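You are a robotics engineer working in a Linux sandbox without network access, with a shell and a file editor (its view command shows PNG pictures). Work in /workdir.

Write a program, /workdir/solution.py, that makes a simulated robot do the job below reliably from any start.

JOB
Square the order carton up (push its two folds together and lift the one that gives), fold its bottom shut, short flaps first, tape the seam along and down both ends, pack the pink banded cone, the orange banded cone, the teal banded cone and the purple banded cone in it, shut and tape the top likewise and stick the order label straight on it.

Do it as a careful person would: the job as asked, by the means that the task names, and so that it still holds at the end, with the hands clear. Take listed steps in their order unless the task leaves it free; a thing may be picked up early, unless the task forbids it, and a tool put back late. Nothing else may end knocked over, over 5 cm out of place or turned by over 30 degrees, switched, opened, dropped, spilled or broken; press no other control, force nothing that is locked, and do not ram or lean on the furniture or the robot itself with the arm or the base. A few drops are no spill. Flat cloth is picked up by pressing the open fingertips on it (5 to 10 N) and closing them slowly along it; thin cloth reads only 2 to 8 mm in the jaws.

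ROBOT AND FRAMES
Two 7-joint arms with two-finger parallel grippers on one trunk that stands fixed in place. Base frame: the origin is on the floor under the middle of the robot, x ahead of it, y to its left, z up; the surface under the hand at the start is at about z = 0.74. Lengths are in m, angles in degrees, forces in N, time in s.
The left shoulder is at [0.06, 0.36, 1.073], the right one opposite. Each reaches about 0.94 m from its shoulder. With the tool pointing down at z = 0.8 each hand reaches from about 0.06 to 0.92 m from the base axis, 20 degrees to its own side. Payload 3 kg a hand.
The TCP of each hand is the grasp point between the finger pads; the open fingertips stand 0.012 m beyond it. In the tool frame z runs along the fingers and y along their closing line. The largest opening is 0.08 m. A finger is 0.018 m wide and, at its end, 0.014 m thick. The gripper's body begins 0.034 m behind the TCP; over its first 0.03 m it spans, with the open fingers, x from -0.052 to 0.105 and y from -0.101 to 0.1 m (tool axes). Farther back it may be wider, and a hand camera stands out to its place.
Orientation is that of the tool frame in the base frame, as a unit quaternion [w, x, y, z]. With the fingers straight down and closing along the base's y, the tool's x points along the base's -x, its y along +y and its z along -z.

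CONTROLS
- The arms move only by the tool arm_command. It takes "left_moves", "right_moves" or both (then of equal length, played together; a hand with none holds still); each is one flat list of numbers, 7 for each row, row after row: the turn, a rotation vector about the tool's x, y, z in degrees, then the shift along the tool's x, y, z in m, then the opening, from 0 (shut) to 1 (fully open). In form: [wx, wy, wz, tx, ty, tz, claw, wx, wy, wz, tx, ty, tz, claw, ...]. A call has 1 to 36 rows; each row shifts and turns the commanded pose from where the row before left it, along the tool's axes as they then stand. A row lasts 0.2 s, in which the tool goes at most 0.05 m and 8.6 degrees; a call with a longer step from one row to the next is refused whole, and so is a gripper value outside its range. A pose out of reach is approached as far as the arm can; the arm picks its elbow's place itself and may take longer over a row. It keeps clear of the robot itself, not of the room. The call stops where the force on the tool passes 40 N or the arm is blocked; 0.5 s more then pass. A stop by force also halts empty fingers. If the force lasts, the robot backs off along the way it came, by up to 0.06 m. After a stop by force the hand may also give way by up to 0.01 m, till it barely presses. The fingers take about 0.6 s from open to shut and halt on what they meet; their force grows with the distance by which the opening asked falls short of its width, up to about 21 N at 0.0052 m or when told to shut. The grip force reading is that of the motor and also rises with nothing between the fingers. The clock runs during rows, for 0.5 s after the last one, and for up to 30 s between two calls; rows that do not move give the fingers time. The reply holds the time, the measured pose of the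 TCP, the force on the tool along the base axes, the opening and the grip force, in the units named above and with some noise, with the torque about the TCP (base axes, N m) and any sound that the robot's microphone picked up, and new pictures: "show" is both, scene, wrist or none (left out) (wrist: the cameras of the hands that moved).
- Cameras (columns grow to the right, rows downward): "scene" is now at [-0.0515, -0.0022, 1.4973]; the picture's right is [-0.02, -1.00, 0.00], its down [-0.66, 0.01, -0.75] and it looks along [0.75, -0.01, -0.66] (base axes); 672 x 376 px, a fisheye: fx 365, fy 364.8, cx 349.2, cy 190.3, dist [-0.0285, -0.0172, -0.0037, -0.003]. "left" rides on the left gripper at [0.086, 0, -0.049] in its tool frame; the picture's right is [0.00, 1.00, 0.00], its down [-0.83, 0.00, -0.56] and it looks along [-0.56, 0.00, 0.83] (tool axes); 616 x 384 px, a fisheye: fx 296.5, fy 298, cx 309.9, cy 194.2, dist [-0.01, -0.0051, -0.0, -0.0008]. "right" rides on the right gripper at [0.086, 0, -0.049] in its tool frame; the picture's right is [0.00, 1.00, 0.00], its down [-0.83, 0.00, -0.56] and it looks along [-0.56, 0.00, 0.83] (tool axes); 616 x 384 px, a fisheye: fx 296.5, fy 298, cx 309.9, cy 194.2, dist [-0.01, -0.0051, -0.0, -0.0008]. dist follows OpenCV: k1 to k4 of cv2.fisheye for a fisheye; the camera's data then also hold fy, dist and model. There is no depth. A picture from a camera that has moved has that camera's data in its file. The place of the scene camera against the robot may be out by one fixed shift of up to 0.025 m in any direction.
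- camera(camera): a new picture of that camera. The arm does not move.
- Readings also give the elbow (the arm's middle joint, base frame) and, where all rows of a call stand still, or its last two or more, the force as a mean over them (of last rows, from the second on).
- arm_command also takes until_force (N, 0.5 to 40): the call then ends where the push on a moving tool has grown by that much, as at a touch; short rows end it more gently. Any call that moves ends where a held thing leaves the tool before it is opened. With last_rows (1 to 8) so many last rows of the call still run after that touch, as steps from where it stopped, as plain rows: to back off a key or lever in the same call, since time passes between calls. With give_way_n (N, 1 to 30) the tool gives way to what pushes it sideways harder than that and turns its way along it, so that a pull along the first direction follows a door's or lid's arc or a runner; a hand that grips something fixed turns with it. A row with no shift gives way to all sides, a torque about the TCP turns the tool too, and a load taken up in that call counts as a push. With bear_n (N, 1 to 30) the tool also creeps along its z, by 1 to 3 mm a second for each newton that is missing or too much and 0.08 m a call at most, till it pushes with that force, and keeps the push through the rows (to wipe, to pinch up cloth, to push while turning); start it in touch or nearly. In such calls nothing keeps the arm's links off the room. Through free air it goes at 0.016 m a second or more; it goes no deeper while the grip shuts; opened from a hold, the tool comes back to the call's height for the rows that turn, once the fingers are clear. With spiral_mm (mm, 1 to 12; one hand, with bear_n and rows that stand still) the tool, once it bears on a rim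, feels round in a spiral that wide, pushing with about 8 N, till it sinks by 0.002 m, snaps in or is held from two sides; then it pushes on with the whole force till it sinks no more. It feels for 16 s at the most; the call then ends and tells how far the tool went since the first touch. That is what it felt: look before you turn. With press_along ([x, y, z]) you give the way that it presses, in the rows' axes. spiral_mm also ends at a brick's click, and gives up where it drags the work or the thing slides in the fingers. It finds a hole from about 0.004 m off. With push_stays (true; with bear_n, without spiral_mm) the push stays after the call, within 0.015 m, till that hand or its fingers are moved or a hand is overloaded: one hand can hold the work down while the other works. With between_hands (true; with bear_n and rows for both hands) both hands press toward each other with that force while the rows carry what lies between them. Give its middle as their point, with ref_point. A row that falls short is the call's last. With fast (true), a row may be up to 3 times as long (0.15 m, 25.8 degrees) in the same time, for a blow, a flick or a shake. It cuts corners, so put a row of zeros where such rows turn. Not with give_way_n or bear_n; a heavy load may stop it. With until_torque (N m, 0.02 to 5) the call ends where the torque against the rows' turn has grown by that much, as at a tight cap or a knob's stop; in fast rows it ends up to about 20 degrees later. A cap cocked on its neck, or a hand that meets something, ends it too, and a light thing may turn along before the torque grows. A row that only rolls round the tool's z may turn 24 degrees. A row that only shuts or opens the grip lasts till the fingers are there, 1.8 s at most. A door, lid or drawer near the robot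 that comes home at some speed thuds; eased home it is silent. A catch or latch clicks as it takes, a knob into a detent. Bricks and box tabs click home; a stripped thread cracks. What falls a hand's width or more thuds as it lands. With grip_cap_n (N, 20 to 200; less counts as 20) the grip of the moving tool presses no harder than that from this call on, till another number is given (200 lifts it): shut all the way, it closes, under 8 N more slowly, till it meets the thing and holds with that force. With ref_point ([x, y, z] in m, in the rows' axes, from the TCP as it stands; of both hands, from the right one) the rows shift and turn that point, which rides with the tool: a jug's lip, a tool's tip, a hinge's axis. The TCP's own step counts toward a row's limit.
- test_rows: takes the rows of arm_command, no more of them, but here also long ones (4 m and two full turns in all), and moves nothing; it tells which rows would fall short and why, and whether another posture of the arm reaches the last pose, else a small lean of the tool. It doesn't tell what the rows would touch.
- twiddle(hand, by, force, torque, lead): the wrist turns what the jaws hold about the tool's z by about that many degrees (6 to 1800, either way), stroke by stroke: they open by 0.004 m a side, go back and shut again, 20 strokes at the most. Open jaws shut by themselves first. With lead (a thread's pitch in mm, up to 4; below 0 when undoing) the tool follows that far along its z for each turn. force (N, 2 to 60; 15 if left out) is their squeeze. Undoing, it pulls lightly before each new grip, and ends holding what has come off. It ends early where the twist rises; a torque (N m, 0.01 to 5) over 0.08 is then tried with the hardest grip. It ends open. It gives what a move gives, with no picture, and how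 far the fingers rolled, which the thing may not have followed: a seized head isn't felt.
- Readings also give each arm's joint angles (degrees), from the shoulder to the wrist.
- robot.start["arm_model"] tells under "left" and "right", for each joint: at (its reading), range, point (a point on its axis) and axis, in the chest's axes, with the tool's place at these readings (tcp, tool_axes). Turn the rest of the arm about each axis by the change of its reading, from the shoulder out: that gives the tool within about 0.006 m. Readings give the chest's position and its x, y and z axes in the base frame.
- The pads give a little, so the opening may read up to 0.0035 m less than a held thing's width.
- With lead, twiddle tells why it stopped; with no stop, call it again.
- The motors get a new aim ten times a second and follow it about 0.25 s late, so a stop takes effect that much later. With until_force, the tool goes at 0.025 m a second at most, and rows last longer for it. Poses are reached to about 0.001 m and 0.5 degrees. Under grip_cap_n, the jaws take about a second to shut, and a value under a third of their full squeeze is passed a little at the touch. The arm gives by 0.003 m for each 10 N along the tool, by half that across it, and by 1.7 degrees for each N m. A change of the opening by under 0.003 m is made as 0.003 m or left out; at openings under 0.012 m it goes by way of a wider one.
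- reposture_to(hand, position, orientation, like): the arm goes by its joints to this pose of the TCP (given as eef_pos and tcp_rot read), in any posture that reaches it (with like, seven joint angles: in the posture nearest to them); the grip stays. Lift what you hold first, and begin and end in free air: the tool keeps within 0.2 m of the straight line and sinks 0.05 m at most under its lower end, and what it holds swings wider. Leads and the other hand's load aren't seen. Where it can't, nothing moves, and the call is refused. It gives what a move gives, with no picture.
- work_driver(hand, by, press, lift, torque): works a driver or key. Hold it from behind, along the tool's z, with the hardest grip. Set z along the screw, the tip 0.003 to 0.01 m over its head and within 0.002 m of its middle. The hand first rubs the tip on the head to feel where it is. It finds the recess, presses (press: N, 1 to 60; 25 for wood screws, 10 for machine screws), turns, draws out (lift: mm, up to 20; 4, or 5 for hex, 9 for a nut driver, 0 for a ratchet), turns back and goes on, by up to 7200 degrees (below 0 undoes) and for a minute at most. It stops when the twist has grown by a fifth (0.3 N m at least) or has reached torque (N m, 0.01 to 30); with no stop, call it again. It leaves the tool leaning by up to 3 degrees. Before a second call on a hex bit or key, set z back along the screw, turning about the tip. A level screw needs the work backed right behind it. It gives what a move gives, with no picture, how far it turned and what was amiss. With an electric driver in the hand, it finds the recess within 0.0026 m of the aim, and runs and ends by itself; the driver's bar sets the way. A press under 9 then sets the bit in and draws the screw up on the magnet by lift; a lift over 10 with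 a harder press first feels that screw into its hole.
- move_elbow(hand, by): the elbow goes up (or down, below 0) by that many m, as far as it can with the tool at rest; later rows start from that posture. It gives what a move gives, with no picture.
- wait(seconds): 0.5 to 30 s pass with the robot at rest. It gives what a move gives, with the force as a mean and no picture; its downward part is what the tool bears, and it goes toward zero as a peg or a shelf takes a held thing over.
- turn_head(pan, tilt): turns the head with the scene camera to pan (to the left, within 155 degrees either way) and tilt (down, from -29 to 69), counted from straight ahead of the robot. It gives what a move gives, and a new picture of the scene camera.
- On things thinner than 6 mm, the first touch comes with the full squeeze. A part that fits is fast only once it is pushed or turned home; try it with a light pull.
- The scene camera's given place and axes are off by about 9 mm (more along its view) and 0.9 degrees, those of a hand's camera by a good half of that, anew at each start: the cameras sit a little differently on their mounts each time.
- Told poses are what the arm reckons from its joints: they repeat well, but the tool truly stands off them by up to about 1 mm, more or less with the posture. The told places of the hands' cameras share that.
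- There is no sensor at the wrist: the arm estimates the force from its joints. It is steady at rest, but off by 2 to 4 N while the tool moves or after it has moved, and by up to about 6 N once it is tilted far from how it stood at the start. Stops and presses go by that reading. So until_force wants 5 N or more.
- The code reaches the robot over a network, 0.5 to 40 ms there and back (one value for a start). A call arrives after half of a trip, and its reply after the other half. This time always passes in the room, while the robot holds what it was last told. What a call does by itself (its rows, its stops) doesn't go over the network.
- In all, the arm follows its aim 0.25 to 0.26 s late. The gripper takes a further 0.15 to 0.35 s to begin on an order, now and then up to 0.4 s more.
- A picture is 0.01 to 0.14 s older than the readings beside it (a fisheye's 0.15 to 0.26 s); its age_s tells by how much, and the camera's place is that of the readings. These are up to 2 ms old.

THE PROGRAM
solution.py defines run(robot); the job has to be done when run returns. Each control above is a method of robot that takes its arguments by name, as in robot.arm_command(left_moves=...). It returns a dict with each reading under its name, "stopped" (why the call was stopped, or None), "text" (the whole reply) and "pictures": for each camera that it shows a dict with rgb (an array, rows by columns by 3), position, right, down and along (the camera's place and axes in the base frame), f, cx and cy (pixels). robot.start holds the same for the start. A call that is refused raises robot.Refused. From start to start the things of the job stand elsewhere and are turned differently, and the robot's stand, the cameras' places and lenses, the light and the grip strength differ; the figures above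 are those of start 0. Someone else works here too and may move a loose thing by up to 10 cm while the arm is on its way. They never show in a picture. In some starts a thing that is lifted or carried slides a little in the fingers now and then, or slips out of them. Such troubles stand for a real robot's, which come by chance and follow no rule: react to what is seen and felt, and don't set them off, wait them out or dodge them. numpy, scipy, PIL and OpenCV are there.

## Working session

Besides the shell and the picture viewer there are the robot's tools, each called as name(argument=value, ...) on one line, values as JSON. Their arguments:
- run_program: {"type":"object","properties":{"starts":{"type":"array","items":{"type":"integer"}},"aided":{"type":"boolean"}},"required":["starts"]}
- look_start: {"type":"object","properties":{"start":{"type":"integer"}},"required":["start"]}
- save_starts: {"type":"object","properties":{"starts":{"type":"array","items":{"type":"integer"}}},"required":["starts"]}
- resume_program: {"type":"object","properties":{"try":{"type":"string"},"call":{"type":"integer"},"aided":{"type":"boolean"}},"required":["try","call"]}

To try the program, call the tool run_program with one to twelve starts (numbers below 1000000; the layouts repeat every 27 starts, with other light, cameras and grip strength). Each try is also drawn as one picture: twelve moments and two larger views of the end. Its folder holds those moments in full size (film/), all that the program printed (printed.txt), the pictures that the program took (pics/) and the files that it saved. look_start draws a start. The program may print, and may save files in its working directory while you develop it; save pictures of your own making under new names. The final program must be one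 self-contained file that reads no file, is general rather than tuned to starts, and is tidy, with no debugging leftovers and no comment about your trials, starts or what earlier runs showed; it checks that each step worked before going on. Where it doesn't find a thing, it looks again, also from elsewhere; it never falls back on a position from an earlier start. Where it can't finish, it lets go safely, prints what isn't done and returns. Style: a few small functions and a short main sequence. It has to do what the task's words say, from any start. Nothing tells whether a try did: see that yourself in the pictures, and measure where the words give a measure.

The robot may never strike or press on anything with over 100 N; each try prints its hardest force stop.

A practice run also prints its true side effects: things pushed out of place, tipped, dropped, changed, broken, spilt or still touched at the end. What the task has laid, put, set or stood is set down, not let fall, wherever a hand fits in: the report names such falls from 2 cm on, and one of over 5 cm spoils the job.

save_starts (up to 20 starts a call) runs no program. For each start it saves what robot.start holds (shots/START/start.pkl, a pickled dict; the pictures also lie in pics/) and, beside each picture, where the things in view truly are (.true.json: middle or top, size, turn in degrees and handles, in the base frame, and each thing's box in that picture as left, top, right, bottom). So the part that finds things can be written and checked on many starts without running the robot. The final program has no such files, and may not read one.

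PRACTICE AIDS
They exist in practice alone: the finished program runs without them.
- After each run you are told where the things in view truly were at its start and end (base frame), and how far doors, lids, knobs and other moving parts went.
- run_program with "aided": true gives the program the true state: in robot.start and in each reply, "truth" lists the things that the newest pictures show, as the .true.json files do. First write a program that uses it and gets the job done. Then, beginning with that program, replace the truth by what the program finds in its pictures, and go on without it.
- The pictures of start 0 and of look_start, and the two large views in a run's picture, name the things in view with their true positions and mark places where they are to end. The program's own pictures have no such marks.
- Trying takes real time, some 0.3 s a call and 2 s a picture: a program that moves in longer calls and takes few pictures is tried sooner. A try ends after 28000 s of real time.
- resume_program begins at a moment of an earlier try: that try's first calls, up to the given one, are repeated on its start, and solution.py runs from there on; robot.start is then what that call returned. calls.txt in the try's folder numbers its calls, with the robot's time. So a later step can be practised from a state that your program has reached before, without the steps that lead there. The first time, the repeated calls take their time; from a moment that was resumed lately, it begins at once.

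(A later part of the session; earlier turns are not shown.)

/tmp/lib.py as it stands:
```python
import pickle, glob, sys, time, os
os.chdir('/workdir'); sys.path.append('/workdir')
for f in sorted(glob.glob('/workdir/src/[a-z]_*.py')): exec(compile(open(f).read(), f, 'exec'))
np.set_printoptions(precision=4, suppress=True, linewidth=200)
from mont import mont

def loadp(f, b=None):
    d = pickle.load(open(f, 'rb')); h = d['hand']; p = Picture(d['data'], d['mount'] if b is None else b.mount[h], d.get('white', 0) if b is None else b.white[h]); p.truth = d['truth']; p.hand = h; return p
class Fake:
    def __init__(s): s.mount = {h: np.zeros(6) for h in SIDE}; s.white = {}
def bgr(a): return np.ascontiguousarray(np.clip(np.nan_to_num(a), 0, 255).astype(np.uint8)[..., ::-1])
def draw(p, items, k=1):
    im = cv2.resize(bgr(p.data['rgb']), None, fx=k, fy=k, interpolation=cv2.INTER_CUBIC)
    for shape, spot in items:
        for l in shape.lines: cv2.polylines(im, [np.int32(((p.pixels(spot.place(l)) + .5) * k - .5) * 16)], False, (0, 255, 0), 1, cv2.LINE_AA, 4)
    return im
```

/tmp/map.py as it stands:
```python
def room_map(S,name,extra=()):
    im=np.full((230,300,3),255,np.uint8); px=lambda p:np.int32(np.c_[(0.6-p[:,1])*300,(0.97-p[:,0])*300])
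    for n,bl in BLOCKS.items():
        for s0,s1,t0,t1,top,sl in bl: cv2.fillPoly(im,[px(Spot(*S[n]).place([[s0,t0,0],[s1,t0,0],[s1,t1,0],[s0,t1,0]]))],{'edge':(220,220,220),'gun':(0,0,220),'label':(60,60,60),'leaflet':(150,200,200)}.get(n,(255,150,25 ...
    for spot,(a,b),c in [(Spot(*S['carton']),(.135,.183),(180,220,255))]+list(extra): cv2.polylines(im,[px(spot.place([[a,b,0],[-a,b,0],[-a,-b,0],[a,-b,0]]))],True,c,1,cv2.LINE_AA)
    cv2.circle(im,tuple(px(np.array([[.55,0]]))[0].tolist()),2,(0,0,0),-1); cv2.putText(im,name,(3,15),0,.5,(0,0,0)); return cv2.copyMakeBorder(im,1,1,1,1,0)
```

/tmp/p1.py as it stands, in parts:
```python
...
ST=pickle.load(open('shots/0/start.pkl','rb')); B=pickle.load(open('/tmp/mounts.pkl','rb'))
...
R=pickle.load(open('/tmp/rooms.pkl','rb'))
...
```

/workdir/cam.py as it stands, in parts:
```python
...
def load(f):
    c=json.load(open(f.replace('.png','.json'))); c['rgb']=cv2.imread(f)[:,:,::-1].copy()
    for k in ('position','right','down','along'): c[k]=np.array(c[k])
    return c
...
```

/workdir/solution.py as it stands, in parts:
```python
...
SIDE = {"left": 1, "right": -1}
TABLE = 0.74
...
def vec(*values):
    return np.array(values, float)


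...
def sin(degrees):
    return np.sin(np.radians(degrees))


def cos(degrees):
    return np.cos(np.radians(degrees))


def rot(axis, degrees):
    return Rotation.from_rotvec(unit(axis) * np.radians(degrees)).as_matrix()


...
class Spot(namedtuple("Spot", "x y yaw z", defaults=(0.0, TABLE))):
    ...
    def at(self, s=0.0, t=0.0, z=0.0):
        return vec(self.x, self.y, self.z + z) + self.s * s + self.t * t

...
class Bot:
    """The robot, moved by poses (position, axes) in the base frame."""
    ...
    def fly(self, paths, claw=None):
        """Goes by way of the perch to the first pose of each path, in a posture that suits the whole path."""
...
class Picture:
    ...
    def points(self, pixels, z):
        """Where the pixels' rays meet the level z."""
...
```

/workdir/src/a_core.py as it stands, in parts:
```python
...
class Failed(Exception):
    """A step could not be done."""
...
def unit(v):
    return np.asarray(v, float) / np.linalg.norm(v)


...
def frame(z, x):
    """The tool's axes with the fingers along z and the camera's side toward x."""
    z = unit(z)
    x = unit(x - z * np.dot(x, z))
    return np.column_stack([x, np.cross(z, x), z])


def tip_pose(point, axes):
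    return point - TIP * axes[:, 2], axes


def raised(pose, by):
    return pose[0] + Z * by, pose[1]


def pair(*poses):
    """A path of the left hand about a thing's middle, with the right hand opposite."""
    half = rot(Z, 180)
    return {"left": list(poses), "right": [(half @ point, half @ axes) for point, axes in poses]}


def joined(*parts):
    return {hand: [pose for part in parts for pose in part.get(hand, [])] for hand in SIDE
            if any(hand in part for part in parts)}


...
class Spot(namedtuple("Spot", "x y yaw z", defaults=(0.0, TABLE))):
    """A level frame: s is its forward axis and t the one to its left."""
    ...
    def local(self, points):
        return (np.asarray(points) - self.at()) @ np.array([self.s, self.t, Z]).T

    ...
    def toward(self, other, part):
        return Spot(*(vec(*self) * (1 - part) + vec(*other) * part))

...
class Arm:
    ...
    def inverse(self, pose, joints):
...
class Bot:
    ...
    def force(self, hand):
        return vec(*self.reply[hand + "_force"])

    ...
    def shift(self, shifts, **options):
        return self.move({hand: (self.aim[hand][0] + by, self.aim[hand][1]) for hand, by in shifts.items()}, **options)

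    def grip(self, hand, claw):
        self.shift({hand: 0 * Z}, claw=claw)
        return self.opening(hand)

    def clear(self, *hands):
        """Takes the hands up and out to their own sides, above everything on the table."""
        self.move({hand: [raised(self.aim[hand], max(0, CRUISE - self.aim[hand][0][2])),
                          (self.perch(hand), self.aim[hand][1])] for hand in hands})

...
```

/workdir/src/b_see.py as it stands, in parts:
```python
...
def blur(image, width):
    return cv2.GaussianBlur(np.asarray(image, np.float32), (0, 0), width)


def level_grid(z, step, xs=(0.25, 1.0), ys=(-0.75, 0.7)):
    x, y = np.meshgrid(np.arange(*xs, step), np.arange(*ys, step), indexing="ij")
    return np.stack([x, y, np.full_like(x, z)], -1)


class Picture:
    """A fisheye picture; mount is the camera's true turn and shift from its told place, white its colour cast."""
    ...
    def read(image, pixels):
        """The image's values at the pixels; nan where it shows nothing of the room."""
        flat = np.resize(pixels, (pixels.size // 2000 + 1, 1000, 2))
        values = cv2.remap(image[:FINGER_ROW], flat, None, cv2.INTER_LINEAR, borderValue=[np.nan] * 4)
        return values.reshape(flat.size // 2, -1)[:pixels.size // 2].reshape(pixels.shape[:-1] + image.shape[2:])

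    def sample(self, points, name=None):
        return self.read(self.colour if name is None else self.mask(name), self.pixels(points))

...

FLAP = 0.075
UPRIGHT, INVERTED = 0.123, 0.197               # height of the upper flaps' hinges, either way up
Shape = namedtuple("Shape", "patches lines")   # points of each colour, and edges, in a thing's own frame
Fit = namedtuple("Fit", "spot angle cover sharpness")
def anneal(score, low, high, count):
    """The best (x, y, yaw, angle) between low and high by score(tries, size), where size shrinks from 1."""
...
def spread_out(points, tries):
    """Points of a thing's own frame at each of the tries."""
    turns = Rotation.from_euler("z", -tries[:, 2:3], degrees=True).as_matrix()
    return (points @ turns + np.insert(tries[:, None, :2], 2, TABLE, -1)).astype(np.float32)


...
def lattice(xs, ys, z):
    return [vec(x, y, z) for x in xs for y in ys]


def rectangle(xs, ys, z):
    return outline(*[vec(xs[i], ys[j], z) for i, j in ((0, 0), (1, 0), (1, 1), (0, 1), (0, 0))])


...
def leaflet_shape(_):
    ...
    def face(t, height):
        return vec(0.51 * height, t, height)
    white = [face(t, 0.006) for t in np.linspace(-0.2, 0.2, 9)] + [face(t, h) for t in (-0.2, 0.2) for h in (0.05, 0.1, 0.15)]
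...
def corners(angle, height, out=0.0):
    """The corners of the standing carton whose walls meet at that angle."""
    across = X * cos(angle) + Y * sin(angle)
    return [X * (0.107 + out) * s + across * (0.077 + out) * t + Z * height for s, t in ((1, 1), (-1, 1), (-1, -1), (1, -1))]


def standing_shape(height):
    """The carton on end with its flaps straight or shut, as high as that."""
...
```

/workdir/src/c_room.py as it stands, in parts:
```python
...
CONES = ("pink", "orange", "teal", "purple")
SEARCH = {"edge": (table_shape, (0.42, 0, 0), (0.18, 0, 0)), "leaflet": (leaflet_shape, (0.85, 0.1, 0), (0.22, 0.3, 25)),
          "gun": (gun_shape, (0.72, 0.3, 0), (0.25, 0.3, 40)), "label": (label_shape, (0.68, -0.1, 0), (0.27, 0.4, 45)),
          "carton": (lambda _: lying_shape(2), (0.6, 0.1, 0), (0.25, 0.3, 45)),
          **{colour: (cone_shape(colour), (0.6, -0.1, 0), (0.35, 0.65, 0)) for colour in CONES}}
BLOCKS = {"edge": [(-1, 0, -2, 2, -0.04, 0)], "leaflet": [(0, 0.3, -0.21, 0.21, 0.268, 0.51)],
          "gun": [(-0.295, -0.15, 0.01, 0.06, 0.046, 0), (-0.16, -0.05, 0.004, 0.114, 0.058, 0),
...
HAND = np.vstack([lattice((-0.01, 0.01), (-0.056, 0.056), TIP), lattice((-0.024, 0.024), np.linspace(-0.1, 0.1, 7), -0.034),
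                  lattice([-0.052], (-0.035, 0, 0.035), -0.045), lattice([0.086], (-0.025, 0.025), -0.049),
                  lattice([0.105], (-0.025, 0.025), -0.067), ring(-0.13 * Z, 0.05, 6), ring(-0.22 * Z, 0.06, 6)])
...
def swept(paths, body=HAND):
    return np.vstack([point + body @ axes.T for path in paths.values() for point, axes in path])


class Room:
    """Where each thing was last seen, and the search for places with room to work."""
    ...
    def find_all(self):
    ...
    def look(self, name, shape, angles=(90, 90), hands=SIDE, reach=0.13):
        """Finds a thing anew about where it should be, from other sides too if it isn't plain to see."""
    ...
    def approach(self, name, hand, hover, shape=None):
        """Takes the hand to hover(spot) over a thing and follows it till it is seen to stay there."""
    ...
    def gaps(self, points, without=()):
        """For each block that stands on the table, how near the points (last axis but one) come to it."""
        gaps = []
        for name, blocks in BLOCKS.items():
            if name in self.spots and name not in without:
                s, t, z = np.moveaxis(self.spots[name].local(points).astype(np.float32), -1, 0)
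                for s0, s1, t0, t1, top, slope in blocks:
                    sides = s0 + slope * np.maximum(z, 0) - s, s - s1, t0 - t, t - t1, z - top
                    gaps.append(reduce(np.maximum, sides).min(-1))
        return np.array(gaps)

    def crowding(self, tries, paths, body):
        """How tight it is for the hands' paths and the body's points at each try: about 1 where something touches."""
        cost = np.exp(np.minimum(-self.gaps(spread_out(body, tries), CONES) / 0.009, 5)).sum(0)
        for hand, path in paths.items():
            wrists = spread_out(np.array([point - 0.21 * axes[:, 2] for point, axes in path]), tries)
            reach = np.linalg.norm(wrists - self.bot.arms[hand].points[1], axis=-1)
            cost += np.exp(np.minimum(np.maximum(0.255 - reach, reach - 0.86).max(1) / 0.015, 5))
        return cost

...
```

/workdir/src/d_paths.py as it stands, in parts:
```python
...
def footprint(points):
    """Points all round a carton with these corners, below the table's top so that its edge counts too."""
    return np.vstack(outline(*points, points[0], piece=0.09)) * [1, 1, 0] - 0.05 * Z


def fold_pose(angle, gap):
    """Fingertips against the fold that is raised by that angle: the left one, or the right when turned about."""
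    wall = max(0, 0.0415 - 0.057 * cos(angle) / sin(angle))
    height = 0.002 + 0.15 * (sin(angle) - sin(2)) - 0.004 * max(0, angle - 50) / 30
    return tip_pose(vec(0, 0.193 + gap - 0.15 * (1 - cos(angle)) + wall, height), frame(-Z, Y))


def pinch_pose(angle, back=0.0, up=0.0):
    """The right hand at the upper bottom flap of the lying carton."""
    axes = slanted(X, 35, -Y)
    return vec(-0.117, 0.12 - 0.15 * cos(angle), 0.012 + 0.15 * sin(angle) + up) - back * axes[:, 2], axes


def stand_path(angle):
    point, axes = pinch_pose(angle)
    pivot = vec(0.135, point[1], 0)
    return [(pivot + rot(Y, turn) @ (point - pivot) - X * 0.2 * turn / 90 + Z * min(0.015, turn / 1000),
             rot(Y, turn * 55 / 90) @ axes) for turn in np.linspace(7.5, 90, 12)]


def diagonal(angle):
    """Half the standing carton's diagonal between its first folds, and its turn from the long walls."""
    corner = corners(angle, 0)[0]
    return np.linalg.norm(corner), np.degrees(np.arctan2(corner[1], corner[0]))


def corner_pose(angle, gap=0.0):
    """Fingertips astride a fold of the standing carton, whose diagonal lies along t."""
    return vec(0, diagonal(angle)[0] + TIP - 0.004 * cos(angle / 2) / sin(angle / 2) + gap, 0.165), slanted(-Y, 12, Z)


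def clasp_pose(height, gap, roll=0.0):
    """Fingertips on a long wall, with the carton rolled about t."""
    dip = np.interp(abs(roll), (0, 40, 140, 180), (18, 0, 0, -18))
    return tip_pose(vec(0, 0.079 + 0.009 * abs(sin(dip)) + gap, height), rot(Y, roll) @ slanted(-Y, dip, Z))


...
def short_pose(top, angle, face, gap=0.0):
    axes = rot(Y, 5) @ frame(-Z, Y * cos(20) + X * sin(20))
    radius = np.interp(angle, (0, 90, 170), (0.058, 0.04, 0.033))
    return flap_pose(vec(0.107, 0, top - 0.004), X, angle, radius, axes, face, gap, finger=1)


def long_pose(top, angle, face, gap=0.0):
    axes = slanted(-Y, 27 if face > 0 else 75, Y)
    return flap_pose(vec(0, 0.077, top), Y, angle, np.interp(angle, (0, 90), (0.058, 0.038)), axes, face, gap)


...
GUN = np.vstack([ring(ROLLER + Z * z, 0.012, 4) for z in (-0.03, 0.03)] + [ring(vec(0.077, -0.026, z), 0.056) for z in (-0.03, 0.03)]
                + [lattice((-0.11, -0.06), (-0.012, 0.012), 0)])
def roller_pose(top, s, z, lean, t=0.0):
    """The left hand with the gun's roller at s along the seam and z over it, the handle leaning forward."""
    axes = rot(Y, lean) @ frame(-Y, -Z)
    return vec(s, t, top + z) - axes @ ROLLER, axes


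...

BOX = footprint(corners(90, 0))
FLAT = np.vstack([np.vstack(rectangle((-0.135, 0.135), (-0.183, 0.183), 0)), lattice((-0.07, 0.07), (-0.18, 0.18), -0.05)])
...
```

View /workdir/v/a.png

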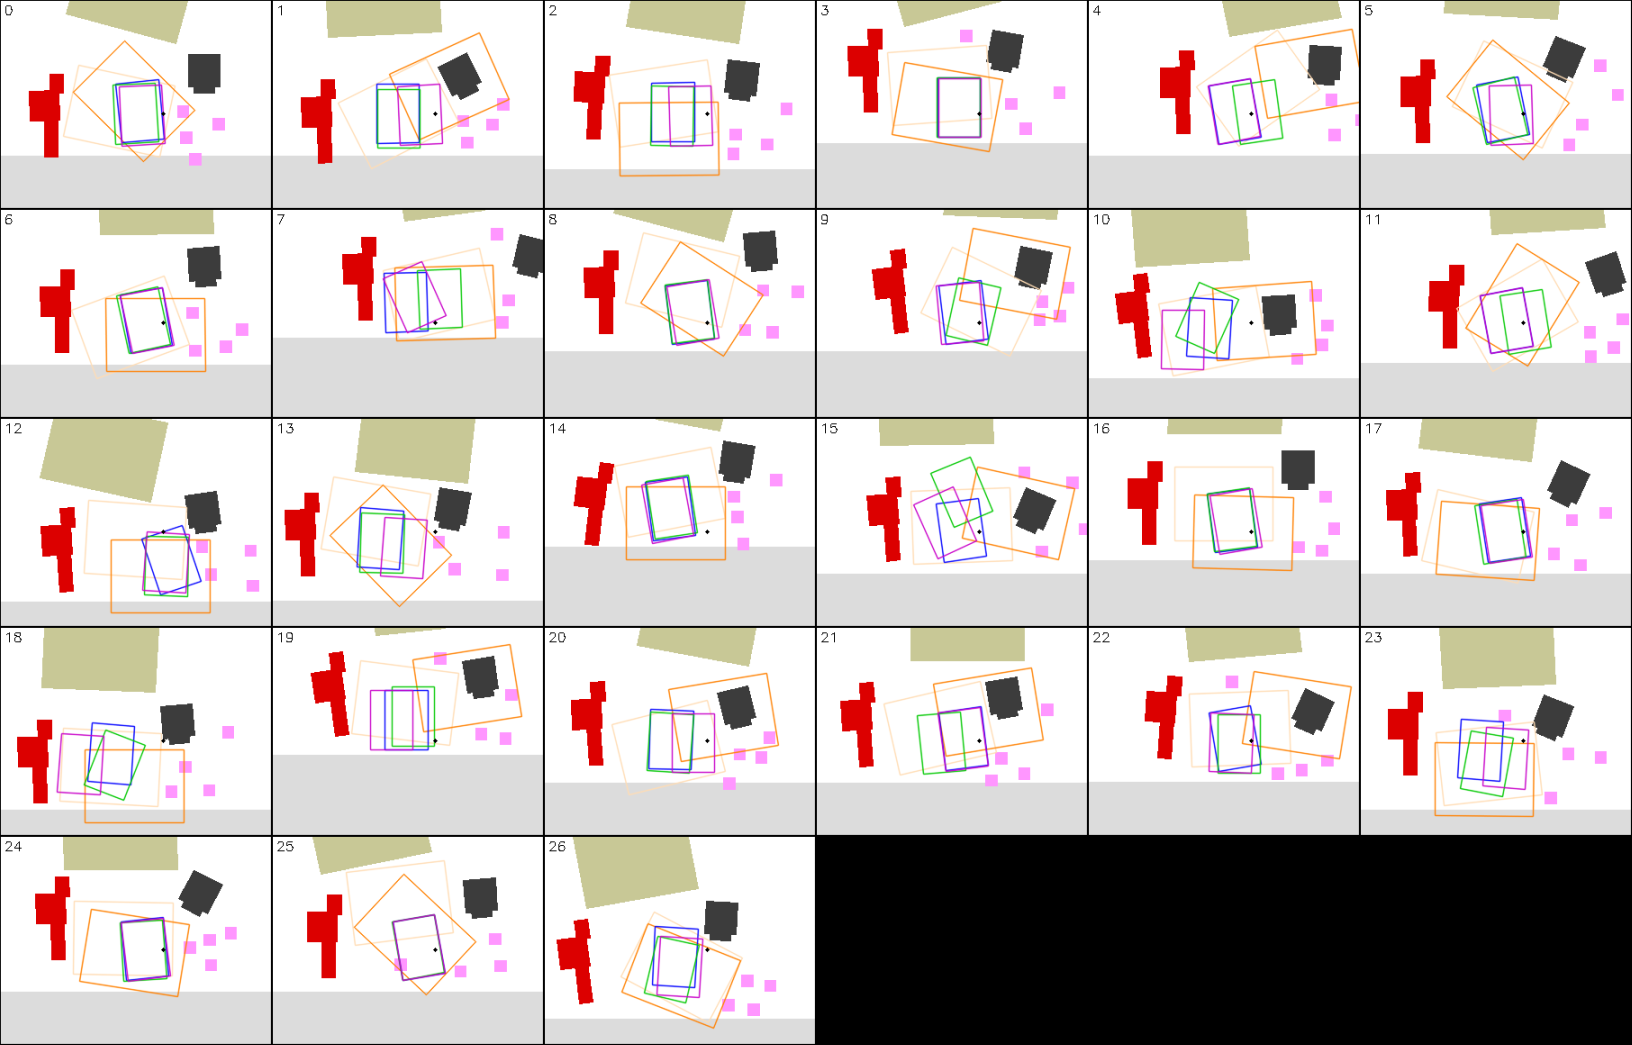

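```bash
cd /workdir; python3 - <<'EOF'
s=open('src/c_room.py').read()
i=s.index('BLOCKS = '); j=s.index('HAND = ')
s=s[:i]+'''BLOCKS = {"edge": [(-1, 0, -2, 2, -1, -0.04)], "leaflet": [(0, 0.3, -0.21, 0.21, -1, 0.268)],
          "gun": [(-0.295, -0.15, 0.01, 0.06, -1, 0.046), (-0.16, -0.05, 0.004, 0.114, -1, 0.058),
                  (-0.06, 0.012, -0.012, 0.04, -1, 0.058)],
          "label": [(-0.034, 0.086, -0.059, 0.059, -1, 0.076), (-0.057, 0, -0.038, 0.038, 0.065, 0.076)],
          **{colour: [(-0.021, 0.021, -0.021, 0.021, -1, 0.095)] for colour in CONES}}
'''+s[j:]
s=s.replace('''                for s0, s1, t0, t1, top, slope in blocks:
                    sides = s0 + slope * np.maximum(z, 0) - s, s - s1, t0 - t, t - t1, z - top
                    gaps.append(reduce(np.maximum, sides).min(-1))
''','''                if name == "leaflet":
                    s = s - LEAFLET_SLOPE * np.maximum(z, 0)
                gaps += [reduce(np.maximum, (s0 - s, s - s1, t0 - t, t - t1, z0 - z, z - z1)).min(-1)
                         for s0, s1, t0, t1, z0, z1 in blocks]
''')
i=s.index('    def crowding(')
s=s[:i]+'''    def crowding(self, tries, body):
        """How tight it is for the body's points at each try: about 1 where something touches."""
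        return np.exp(np.minimum(-self.gaps(spread_out(body, tries), CONES) / 0.009, 5)).sum(0)

    def strain(self, tries, paths):
        """How near the paths at each try come to the arms' reach, near or far: about 1 at its end."""
        cost = 0
        for hand, path in paths.items():
            wrists = spread_out(np.array([point - 0.21 * axes[:, 2] for point, axes in path]), tries)
            reach = np.linalg.norm(wrists - self.bot.arms[hand].points[1], axis=-1)
            beyond = np.max([0.255 - reach, reach - 0.86, 0.17 - wrists[..., 0]], (0, 2))
            cost += np.exp(np.minimum(beyond / 0.015, 5))
        return cost

    def plan(self, need, wish, slid=None):
        """The spot near the wished one that best meets a need, and the cost of any spot; slid is pushed there."""
        body = np.unique(np.round(np.vstack([need.body, swept(need.paths)]) / 0.004), axis=0) * 0.004

        def cost(tries):
            total = self.crowding(tries, body) + self.strain(tries, need.paths)
            for part in () if slid is None else (0.25, 0.5, 0.75):
                total += self.crowding(tries * part + vec(*wish[:3], 0) * (1 - part), slid) / 3
            return total + np.linalg.norm((tries[:, :3] - wish[:3]) / [0.5, 0.5, 150], axis=1)

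        best = anneal(lambda tries, _: -cost(tries), vec(0.38, -0.2, need.yaws[0], 0), vec(0.7, 0.21, need.yaws[1], 0), 4000)
        return Spot(*best[:3]), lambda spot: cost(vec(*spot[:3], 0)[None])[0]
'''
open('src/c_room.py','w').write(s)
s=open('src/b_see.py').read()
s=s.replace('vec(0.51 * height, t, height)','vec(LEAFLET_SLOPE * height, t, height)').replace('FLAP = 0.075\n','FLAP, LEAFLET_SLOPE = 0.075, 0.51\n')
open('src/b_see.py','w').write(s)
s=open('src/d_paths.py').read()
i=s.index('BOX = footprint')
s=s[:i]+'''Need = namedtuple("Need", "paths body yaws")   # what a step wants room for, and how the carton may be turned for it
BOX = footprint(corners(90, 0))
FLAT = np.vstack(rectangle((-0.135, 0.135), (-0.183, 0.183), 0) + [lattice((-0.06, 0.06), np.linspace(-0.12, 0.12, 4), 0)])
OPENING = Need(joined(pair(fold_pose(2, 0.012)), {"right": [pinch_pose(35, 0.05)] + stand_path(35)[::4]}),
               np.vstack([FLAT, lattice((-0.07, 0.07), (-0.17, 0.17), -0.05)]), (-28, 28))
SQUARING = Need(pair(corner_pose(38, 0.04)), footprint(corners(38, 0)) @ rot(Z, 74).T, (-25, 5))
FLIPPING = Need(pair(clasp_pose(0.098, 0.025, -180), clasp_pose(0.098, 0, -180)), BOX, (-12, 20))


def sealing(top):
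    first = 0 if top == INVERTED else -55
    gun = {"left": [roller_pose(top, *place) for place in ((-0.13, -0.05, -3), (-0.1, 0.01, 12), (0.118, -0.045, 52))]}
    flaps = pair(short_pose(top, first / 2, 1, 0.012), long_pose(top, first, 1, 0.015), clasp_pose(0.11, 0.015))
    return Need(joined(gun, flaps), np.vstack([BOX, swept(gun, GUN)]), (-4, 20))
'''
open('src/d_paths.py','w').write(s)
EOF
cat > src/e_steps.py <<'EOF'


# ---------------------------------------------------------------- the steps

BENCH = Spot(0.56, 0.06, 10)     # where both arms work best on the carton, if there is room


def must(condition, what):
    if not condition:
        raise Failed(what)


def attempts(what, count=3):
    """Tries to be left by a return or break once the step has worked."""
    yield from range(count)
    raise Failed(what)


def between(start, end, count):
    return [start.toward(end, part) for part in np.linspace(0, 1, count + 1)[1:]]


def lift_for(room, body, start, end):
    """How high a body must be carried from one spot to another."""
    tries = np.array([[*spot[:3], 0] for spot in between(start, end, 10)])
    return 0.012 if room.gaps(spread_out(body, tries), ["edge"]).min() > 0.012 else 0.092


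def pick_cone(room, colour, height, choices):
    """Takes a cone by its yarn, with the one of the tool's axes that has the most room, and lifts it."""
    bot = room.bot
    for _ in attempts("the %s cone could not be taken" % colour, 4):
        start = room.spots[colour]
        axes = max(choices, key=lambda axes: min(0.02, room.gaps(start.at(z=height) + HAND @ axes.T, [colour, "edge"]).min()))
        bot.fly({"right": (start.at(z=0.2), axes)}, claw=0.85)
        spot = room.approach(colour, "right", lambda spot: (spot.at(z=0.14), axes))
        if not spot.near(start, 0.03, 180) or not bot.move({"right": (spot.at(z=height), axes)}, until_force=7):
            continue
        if 0.025 < bot.grip("right", 0) < 0.045 and bot.shift({"right": Z * 0.115}) and bot.opening("right") > 0.025:
            return axes
        bot.grip("right", 0.85)


def put_cone(bot, pose, claw):
    """Lowers the held cone onto its place; False if it was lost on the way."""
    over = pose[0] * [1, 1, 0] + Z * bot.aim["right"][0][2], pose[1]
    held = bot.move({"right": [over, raised(pose, 0.03)]}) and bot.opening("right") > 0.025
    if held:
        bot.move({"right": raised(pose, -0.001)}, until_force=6)
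    bot.grip("right", claw)
    bot.shift({"right": Z * 0.13})
    return held


def free_places(room, pictures):
    """Bare places on the table's right end, apart from each other."""
    grid, places = level_grid(TABLE, 0.01, (room.spots["edge"].x, 0.85), (-0.8, -0.3)), []
    bare = np.nan_to_num([picture.sample(grid, "wood") for picture in pictures]).max(0)
    free = (ndimage.distance_transform_edt(np.pad(blur(bare, 1) > 0.5, 1))[1:-1, 1:-1] > 5) & (grid[..., 1] < -0.46)
    for point in sorted(grid[free], key=lambda point: np.linalg.norm((point[:2] - (0.52, -0.47)) * (1, 1.5))):
        others = places + [room.spots[colour] for colour in CONES]
        if not any(other.near(Spot(*point[:2]), 0.105, 180) for other in others):
            places.append(Spot(*point[:2]))
    return places


def clear_bench(room, pictures):
    """Stands the cones aside, out of the way of the work on the carton."""
    places, choices = free_places(room, pictures), [frame(-Z, rot(Z, turn) @ -X) for turn in (0, 30, -30, 60, -60, 90, -90)]
    colours = sorted((colour for colour in CONES if room.spots[colour].y > -0.46), key=lambda colour: room.spots[colour].y)
    must(len(places) >= len(colours), "there is no room to stand the cones aside")
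    for colour, place in zip(colours, places):
        for _ in attempts("the %s cone could not be stood aside" % colour):
            axes = pick_cone(room, colour, 0.075, choices)
            if put_cone(room.bot, (place.at(z=0.075), axes), 0.85):
                room.spots[colour] = place
                break


def slide_flat(room):
    """Slides the flat carton, under two fingertips, to where both its folds can be reached."""
    bot, shape = room.bot, SEARCH["carton"][0]
    for _ in attempts("the flat carton could not be slid into the open", 5):
        spot = room.look("carton", shape).spot
        goal, cost = room.plan(OPENING, spot, FLAT)
        if cost(spot) < cost(goal) + 0.12:
            return
        touch = tip_pose(Z * 0.0115, frame(-Z, -X))
        bot.fly({"right": [spot.pose(raised(touch, 0.07)), goal.pose(touch)]}, claw=1)
        spot = room.approach("carton", "right", lambda spot: spot.pose(raised(touch, 0.07)))
        bot.move({"right": spot.pose(touch)})
        must(bot.press({"right": -Z}, 10, 4000, 0.015), "the flat carton isn't under the fingers")
        touch = spot.local(bot.aim["right"][0]), touch[1]
        bot.move({"right": [place.pose(touch) for place in between(spot, goal, 4)]}, step=0.015, turn=3)
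        room.spots["carton"] = goal


def open_out(room):
    """Pushes the flat carton's folds together and lifts the right one."""
    bot = room.bot
    for _ in attempts("the carton would not open"):
        slide_flat(room)
        near = pair(raised(fold_pose(2, 0.012), 0.06))
        bot.fly(room.spots["carton"].paths(joined(near, pair(fold_pose(2, 0)))), claw=1)
        spot = room.spots["carton"]
        bot.move(spot.paths(pair(fold_pose(2, 0.012))), until_force=10)
        bot.move(spot.paths(pair(fold_pose(2, 0.002))), step=0.005)
        if bot.press({"left": -spot.t, "right": spot.t}, 24, 7000, 0.012):
            offset = bot.aim["right"][0] - spot.paths(pair(fold_pose(2, 0)))["right"][0][0]
            shifted = Spot(*(spot.at() + offset)[:2], spot.yaw)
            for angles, step in (((6, 10, 14), 0.002), ((20, 30, 40, 50, 60, 65, 70, 75, 80), 0.005)):
                bot.move({"right": shifted.paths(pair(*[fold_pose(angle, 0) for angle in angles]))["right"]}, step=step)
            bot.move({"right": shifted.paths(pair(fold_pose(55, 0.015), fold_pose(45, 0.035)))["right"]}, step=0.008)
        bot.shift({"left": spot.t * 0.008, "right": -spot.t * 0.008})
        room.spots["carton"] = spot.shifted(t=-0.008)
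        fit = room.look("carton", lying_shape, (2, 60))
        if fit.angle > 24:
            return fit.angle


def stand_up(room, angle):
    """Takes the opened carton by a bottom flap and stands it bottom up where it is to be squared."""
    bot = room.bot
    wish = room.plan(sealing(INVERTED), BENCH)[0]
    goal = room.plan(SQUARING, Spot(wish.x, wish.y, -10))[0].shifted(turn=90 - diagonal(angle)[1])
    for _ in attempts("the opened carton could not be taken"):
        spot = room.spots["carton"]
        path = [spot.pose(pose) for pose in [pinch_pose(angle, 0.05, 0.09), pinch_pose(angle, 0.05), pinch_pose(angle)]]
        swing = [spot.pose(pose) for pose in stand_path(angle)]
        bot.fly({"right": path + swing[::3]}, claw=0.6)
        if bot.move({"right": path}, until_force=10) and 0.0015 < bot.grip("right", 0) < 0.007:
            break
        bot.move({"right": path[::-1]}, claw=0.6)
        angle = room.look("carton", lying_shape, (15, 60)).angle
    bot.move({"right": swing}, step=0.03)
    hanging = spot.shifted(-0.062 + 0.076 * sin(angle), 0.076 - 0.076 * cos(angle), 90)
    hold = hanging.local(swing[-1][0]) - Z * 0.015, rot(Z, -hanging.yaw) @ swing[-1][1]
    lift = lift_for(room, footprint(corners(angle, 0)), hanging, goal)
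    bot.move({"right": [place.pose(raised(hold, lift)) for place in [hanging] + between(hanging, goal, 3)]}, step=0.03, turn=5)
    bot.move({"right": goal.pose(raised(hold, -0.002))}, until_force=6)
    bot.grip("right", 0.5)
    bot.shift({"right": Z * 0.06})
    room.spots["carton"] = goal


def square_up(room):
    """Presses the standing carton's first folds together, past square, till it stays square by itself."""
    bot, past = room.bot, 138
    for attempt in attempts("the carton would not stay square", 5):
        spot, angle = room.look("carton", standing_shape(INVERTED + FLAP), (20, 120))[:2]
        if angle > 83:
            return
        past += (88 - angle) * (attempt > 0)
        start = spot.shifted(turn=diagonal(angle)[1] - 90)
        end = room.plan(sealing(INVERTED), BENCH)[0]
        end = Spot(end.x, end.y, -28) if lift_for(room, BOX, start.shifted(turn=45), end.shifted(turn=20)) < 0.05 else start
        ready = pair(raised(corner_pose(angle, 0.04), 0.14), corner_pose(angle, 0.04))
        bot.fly(joined(start.paths(ready), end.paths(pair(corner_pose(125)))), claw=0.3)
        bot.move(start.paths(ready))
        bot.move(start.paths(pair(corner_pose(angle, -0.01))), step=0.01)
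        bot.move(start.paths(pair(corner_pose(90, -0.006))), step=0.01)
        bot.move(start.paths(pair(corner_pose(120))), step=0.01, claw=0.1)
        bot.move(joined(*[place.paths(pair(corner_pose(120))) for place in between(start, end, 4)]), step=0.02, turn=4)
        bot.move(end.paths(pair(corner_pose(past))), step=0.005)
        bot.move(end.paths(pair(corner_pose(80, 0.01), corner_pose(80, 0.04))), step=0.01)
        room.spots["carton"] = end.shifted(turn=90 - diagonal(90)[1])


def transport(room, goal, height, roll=0):
    """Clasps the carton by its long walls and sets it down at the goal, turned over if roll says so."""
    bot, spot = room.bot, room.spots["carton"]
    lift = max(lift_for(room, BOX, spot, goal), 0.115 * bool(roll))
    landing = INVERTED - height if roll else height
    ready = spot.paths(pair(clasp_pose(0.3, 0.04), clasp_pose(height, 0.02)))
    way = joined(*[place.paths(pair(clasp_pose(height + lift, -0.007, roll * n / 12)))
                   for n, place in enumerate([spot] + between(spot, goal, 12))])
    bot.fly(joined(ready, {hand: path[::3] for hand, path in way.items()}), claw=1)
    bot.move(ready)
    bot.move(spot.paths(pair(clasp_pose(height, -0.007))), step=0.005)
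    bot.move(way, step=0.02, turn=6)
    bot.move(goal.paths(pair(clasp_pose(landing + 0.01, -0.007, roll))), step=0.02)
    bot.move(goal.paths(pair(clasp_pose(landing - 0.001, -0.007, roll))), step=0.004)
    bot.move(goal.paths(pair(clasp_pose(landing, 0.02, roll))), step=0.006)
    bot.move(goal.paths(pair(clasp_pose(0.3, 0.03, roll))))
    room.spots["carton"] = goal


def bring(room, need, shape, height, wish=BENCH):
    """Finds the carton and, unless it stands well enough, moves it to where the need is met."""
    for _ in attempts("the carton could not be brought to a good place", 4):
        spot = room.look("carton", shape).spot
        goal, cost = room.plan(need, wish)
        if cost(spot) < cost(goal) + 0.12 and need.yaws[0] - 3 < spot.yaw < need.yaws[1] + 3:
            return spot
        transport(room, goal, height)
EOF
cat > src/dbg.py <<'EOF'

# ---- debugging
import pickle, sys, time, os, traceback
np.set_printoptions(precision=4, suppress=True, linewidth=220)
TRUTH = {}; LOG = open('log.txt', 'w'); NPIC = [0]; NCALL = [0]
def log(*a): print(*a, file=LOG, flush=True)
def where(k=2):
    f = sys._getframe(k); names = []
    while f and f.f_code.co_name != 'run':
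        if f.f_code.co_name not in ('call', 'dcall', 'move', 'shift', 'dmove', '<lambda>', '<listcomp>', '<dictcomp>', 'dev_run', 'dlocate', 'dplan', 'grip'): names.append(f.f_code.co_name)
        f = f.f_back
    return '/'.join(names[::-1][-2:])
_move, _call, _picture, _locate, _plan = Bot.move, Bot.call, Bot.picture, locate, Room.plan
fmt = lambda s: '%.0f,%.0f,%.1f' % (s[0] * 1000, s[1] * 1000, s[2])
def note(rep):
    for t in rep.get('truth') or []:
        if isinstance(t, dict): TRUTH[t['name']] = t
def dcall(self, control, **a):
    NCALL[0] += 1
    try: r = _call(self, control, **a)
    except Exception as e: log('REFUSED', where(), control, str(e)[:150]); raise
    if control == 'reposture_to' and (self.reply['stopped'] or np.abs(np.subtract(a['like'], self.reply[a['hand'] + '_joint angles'])).max() > 25):
        log('  swing', a['hand'], np.round(a['like']), 'got', np.round(self.reply[a['hand'] + '_joint angles']), self.reply['stopped'] or '')
    return r
def dmove(self, paths, *a, **k):
    r = _move(self, paths, *a, **k); rep = self.reply; w = where(); s = '[%d %.0f] %s' % (NCALL[0], rep['clock'], w); bad = not r
    for h, path in paths.items():
        q, Q = path[-1] if isinstance(path, list) else path; p, R = self.pose(h)
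        ang = np.degrees(np.linalg.norm(Rotation.from_matrix(R.T @ Q).as_rotvec()))
        s += ' | %s %s e%s a%.0f F%s o%.0f' % (h[0], ','.join('%.0f' % v for v in p * 1000), ','.join('%.0f' % v for v in (p - q) * 1000), ang, ','.join('%.0f' % v for v in self.force(h)), self.opening(h) * 1000)
        if 'tape' in w and h == 'left': s += ' T%.2f' % (vec(*rep['left_torque']) @ R[:, 2])
        if ang > 4 or np.linalg.norm(p - q) > .015: s += ' !q' + ','.join('%.0f' % v for v in rep[h + '_joint angles']); bad = True
    heard = [l[:60] for l in rep['text'].split('\n') if l.startswith('heard')]
    if bad or heard or not ('fly' in w or 'clear' in w.split('/')[-1:] or 'survey' in w): log(s.replace('-0,', '0,').replace('-0 ', '0 '), ('STOP ' + rep['stopped'][:70]) if rep['stopped'] else '', *heard)
    return r
def dpicture(self, hand):
    self.call('wait', seconds=0.5); NCALL[0] += 1
    rep = self.robot.camera(camera=hand); data = rep['pictures'][hand]; TRUTH.clear(); note(rep); NPIC[0] += 1
    pickle.dump(dict(data=data, mount=self.mount[hand], white=self.white[hand], truth=dict(TRUTH), hand=hand), open('p%03d_%s_%s.pkl' % (NPIC[0], where().replace('/', '.'), hand), 'wb'))
    p = Picture(data, self.mount[hand], self.white[hand]); p.truth = dict(TRUTH); p.n = NPIC[0]; return p
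def true_carton(T):
    P = {k: np.array(t['centre'] if 'wall' in n else t['pivot']) for k in ('left', 'right', 'front', 'back') for n, t in T.items() if n.startswith('order carton ' + k) and ('flap' in n or 'centre' in t)}
    A = [unit(t['axis']) for n, t in T.items() if 'flap' in n and n.split()[2] in ('front', 'back')]
    C = [(P[a] + P[b]) / 2 for a, b in (('left', 'right'), ('front', 'back')) if a in P and b in P]
    return fmt([*C[-1][:2], (np.degrees(np.arctan2(A[0][1], A[0][0])) + 60) % 180 - 60]) if C and A else '?'
def dlocate(pictures, shape, guess, spread, angles=(0, 0)):
    f = _locate(pictures, shape, guess, spread, angles); T = {}
    for p in pictures: T.update(getattr(p, 'truth', {}))
    w = where(); c = 'carton' if any('card' == k for k in shape(0).patches) else ''
    log('  fit', w, [getattr(p, 'n', 0) for p in pictures if hasattr(p, 'n')], *shape(0).patches, fmt(f.spot), 'a%.0f c%.2f s%.2f' % f[1:], 'guess', fmt(guess), *(['true', true_carton(T), ' '.join('%s=%.0f' % (''.join(x[0] for x in n[13:].split()), t['now']) for n, t in sorted(T.items()) if 'now' in t and abs(t['now']) > 1.5)] if c and T else []))
    if hasattr(pictures[0], 'n'): pickle.dump(dict(pics=[p.n for p in pictures], lines=[f.spot.place(l) for l in shape(f.angle).lines], fit=(tuple(f.spot), *f[1:]), guess=tuple(guess)), open('f%03d.pkl' % pictures[-1].n, 'wb'))
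    return f
def dplan(self, *a):
    s, c = _plan(self, *a); log('  plan', where(), fmt(s), 'cost %.2f here %.2f' % (c(s), c(self.spots['carton']))); return s, c
Bot.move, Bot.call, Bot.picture, locate, Room.plan = dmove, dcall, dpicture, dlocate, dplan
def dev_run(robot, steps, resume=None):
    """steps: list of (name, fn(room)); resume: (run folder, step name)"""
    if resume:
        st = pickle.load(open('/workdir/runs/%s/st_%s.pkl' % resume, 'rb')); start = dict(robot.start)
        robot.start.update({k: v for k, v in pickle.load(open('/workdir/shots/0/start.pkl', 'rb')).items() if k not in start})
    bot = Bot(robot); room = Room(bot)
    if resume:
        bot.aim, bot.claw, bot.mount, bot.white, NCALL[0], NPIC[0] = st['bot']; room.spots = {k: Spot(*v) for k, v in st['spots'].items()}; room.__dict__.update(st['more'])
        steps = steps[[n for n, _ in steps].index(resume[1]):]
    for name, fn in steps:
        pickle.dump(dict(bot=(bot.aim, bot.claw, bot.mount, bot.white, NCALL[0], NPIC[0]), spots={k: tuple(v) for k, v in room.spots.items()}, more={k: v for k, v in room.__dict__.items() if k in ('angle',)}), open('st_%s.pkl' % name, 'wb'))
        log('=====', name, 'after call', NCALL[0])
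        try: fn(room)
        except Exception as e: log(traceback.format_exc()[-500:]); print('FAILED', name, repr(e)[:100]); return
EOF
cat > src/t1.py <<'EOF'
def s_find(room): room.first = room.find_all()
def s_open(room): room.angle = open_out(room)
STEPS = [('find', s_find), ('bench', lambda r: clear_bench(r, r.first)), ('open', s_open), ('stand', lambda r: stand_up(r, r.angle)), ('square', square_up),
         ('bring', lambda r: bring(r, sealing(INVERTED), standing_shape(INVERTED + FLAP), 0.135))]
def run(robot): dev_run(robot, STEPS)
EOF
cat > /tmp/dry.py <<'EOF'
# dry run: kinematics and clearances only
__name__='x'; exec(open('/tmp/p1.py').read()); exec(open('/tmp/map.py').read())
def where():
    f=sys._getframe(2); n=[]
    while f and f.f_code.co_name!='<module>': n.append(f.f_code.co_name); f=f.f_back
    return '/'.join([x for x in n[::-1] if x not in('<lambda>','shift','grip','s_open')][-2:])
class Rob:
    Refused=KeyError
    start=ST
class DB(Bot):
    def __init__(s):
        Bot.__init__(s,Rob); s.q={h:vec(*ST[h+'_joint angles']) for h in SIDE}; s.W={}
    def note(s,k,v):
        s.W[k]=max(s.W.get(k,-1e9),v)
    def call(s,c,**a):
        if c=='reposture_to': s.q[a['hand']]=vec(*a['like'])
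        return True
    def pose(s,h): return s.aim[h] if hasattr(s,'q') else Bot.pose(s,h)
    def move(s,paths,step=.045,turn=8,claw=None,**o):
        paths={h:p if isinstance(p,list) else [p] for h,p in paths.items()}; w=where()
        for h,rows in s.rows(paths,.04,12).items():
            for _,pose in rows:
                s.q[h],e=s.arms[h].inverse(pose,s.q[h])
                if e>.008: s.note(w+' '+h[0]+' reach',e*1000)
                g=s.room.gaps(pose[0]+HAND@pose[1].T,['edge']+(list(CONES) if 'cone' in w else [])+(['gun'] if 'gun' in w else [])+(['label'] if 'take_label' in w else [])).min()
                if g<.008: s.note(w+' '+h[0]+' gap',-g*1000)
            s.aim[h]=rows[-1][1]
        return True
    def press(s,*a): return True
    def opening(s,h): return {'pick_cone':.033,'put_cone':.033,'stand_up':.003}.get(where().split('/')[-1],.022)
    def picture(s,h): return None
def dlook(s,name,shape,angles=(90,90),**k):
    s.n=getattr(s,'n',0)+(angles==(20,120)); return Fit(s.spots[name],{(2,60):35,(20,120):39 if s.n==1 else 89}.get(angles,90),1,1)
def dappr(s,name,hand,hover,shape=None): s.bot.move({hand:hover(s.spots[name])}); return s.spots[name]
Room.look,Room.approach=dlook,dappr
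_plan=Room.plan
def dplan(s,*a):
    r=_plan(s,*a); s.out.append('%s(%.1f)'%(fmt(r[0]),r[1](r[0]))); return r
Room.plan=dplan
free_places=lambda room,p:[Spot(x,y) for y in (-.48,-.59) for x in (.58,.69)]
exec(open(sys.argv[1]).read())
for k in (sys.argv[2:] or range(27)):
    bot=DB(); room=Room(bot); bot.room=room; room.out=[]; room.first=None; room.spots={n:Spot(*v) for n,v in R[str(k)].items()}
    try:
        for n,fn in STEPS[1:]: fn(room)
    except Failed as e: room.out.append('FAILED %s'%e)
    print(k,*dict.fromkeys(room.out),'\n     ','; '.join('%s %.0f'%(k,v*(-1 if 'gap' in k else 1)) for k,v in bot.W.items()),flush=True)
EOF
(python3 /tmp/dry.py src/t1.py $(seq 0 13) > /tmp/d1.txt 2>&1 &) ; python3 /tmp/dry.py src/t1.py $(seq 14 26) > /tmp/d2.txt 2>&1; sleep 15; cat /tmp/d1.txt /tmp/d2.txt | cut -c1-330
```

```text
0 564,78,-28(0.6) 564,78,-28(0.4) 561,88,5(0.1) 561,88,-10(0.0) 
      
1 504,139,3(2.6) 504,140,3(2.4) 553,139,0(0.2) 553,139,-10(0.0) 
      open_out l gap 5; open_out r gap 4
2 532,141,-4(1.1) 510,65,-28(0.8) 512,59,-28(0.3) 557,126,0(0.2) 557,126,-10(0.0) 
      
3 540,130,0(1.4) 551,129,0(0.2) 579,75,-0(0.2) 579,75,-10(0.0) 
      pick_cone/fly r reach 111; pick_cone/dappr r reach 72; clear_bench/pick_cone r reach 73; clear_bench/put_cone r reach 50; slide_flat/fly r reach 25
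4 533,-25,-5(1.0) 537,-102,-13(0.4) 560,60,10(0.1) 545,17,-8(0.1) 
      
5 561,7,-20(0.3) 561,7,-20(0.1) 556,68,3(0.1) 556,68,-10(0.0) 
      
6 545,-6,-16(0.5) 545,-7,-16(0.1) 562,64,11(0.1) 562,64,-10(0.0) 
      
7 621,-37,2(0.3) 621,-37,2(0.2) 634,105,5(0.3) 622,24,-9(0.2) 
      pick_cone/fly r reach 65; pick_cone/dappr r reach 24; clear_bench/pick_cone r reach 25; clear_bench/put_cone r reach 445; fly/clear r reach 592; transport/fly r reach 44; bring/transport r reach 33
8 594,81,1(0.5) 572,22,0(0.2) 594,66,7(0.1) 594,66,-10(0.0) 
      slide_flat/fly r reach 37
9 556,10,-5(0.7) 556,10,-5(0.3) 592,56,6(0.1) 592,55,-10(0.0) 
      
10 497,160,-15(6.4) 495,157,28(7.0) 498,159,-15(6.0) FAILED the flat carton could not be slid into the open 
      
11 542,-78,-15(0.7) 557,-93,-23(0.3) 559,59,11(0.1) 558,25,-12(0.1) 
      
12 463,81,-28(5.3) 464,34,-28(2.0) 463,34,-28(2.1) 432,-100,-0(0.5) 432,-100,-10(0.0) 
      pick_cone/fly r reach 36; pick_cone/dappr r reach 66; clear_bench/pick_cone r reach 66; transport/fly l reach 142; bring/transport l reach 192
13 468,159,-28(2.7) 486,153,-28(0.5) 526,204,-4(0.4) 526,204,-10(0.0) 
      slide_flat/fly r reach 43
14 588,126,-0(1.2) 590,122,0(0.4) 631,136,0(0.3) 631,136,-10(0.0) 
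      slide_flat/fly r reach 47; open_out/slide_flat r reach 248; fly/clear r reach 592
15 510,71,-7(3.0) 510,71,-7(3.1) 558,63,7(0.1) 558,63,-10(0.0) 
      open_out l gap 2; open_out r gap -4; fly/clear l gap 5
16 567,92,-3(0.5) 559,24,-1(0.2) 595,70,7(0.1) 595,70,-10(0.0) 
      
17 564,61,-22(0.3) 564,61,-22(0.1) 559,69,9(0.1) 559,69,-10(0.0) 
      
18 479,165,-28(2.3) 482,163,-28(1.6) 505,205,-4(0.5) 504,199,-11(0.0) 
      open_out l gap 5; square_up r reach 9
19 601,76,3(1.0) 601,76,3(0.8) 632,106,0(0.3) 632,106,-10(0.0) 
      pick_cone/fly r reach 104; pick_cone/dappr r reach 64; clear_bench/pick_cone r reach 65; clear_bench/put_cone r reach 53; slide_flat/fly r reach 34; open_out r gap 2
20 519,141,-3(1.4) 518,142,-3(1.5) 556,134,-2(0.2) 556,134,-10(0.0) 
      open_out r gap 2
21 527,148,3(1.3) 527,148,3(1.1) 558,57,6(0.2) 558,57,-10(0.0) 
      open_out r gap 2
22 525,46,-3(1.7) 515,44,-12(1.6) 561,60,10(0.1) 560,60,-10(0.0) 
      pick_cone/fly r reach 72; pick_cone/dappr r reach 30; clear_bench/pick_cone r reach 32; clear_bench/put_cone r reach 446; fly/clear r reach 592; open_out r gap -4
23 484,96,-28(1.3) 494,96,-28(0.5) 511,72,-4(0.3) 511,72,-10(0.0) 
      
24 577,35,-28(0.4) 577,35,-28(0.1) 556,67,6(0.1) 555,67,-10(0.0) 
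      
25 535,103,1(0.8) 552,21,-20(0.3) 560,60,10(0.0) 560,60,-10(0.0) 
      slide_flat/fly r reach 69; slide_flat/dappr r reach 26; open_out/slide_flat r reach 33
26 493,124,-28(0.5) 472,-29,-3(0.3) 472,-29,-10(0.0) 
      transport/fly l reach 73; bring/transport l reach 104
```

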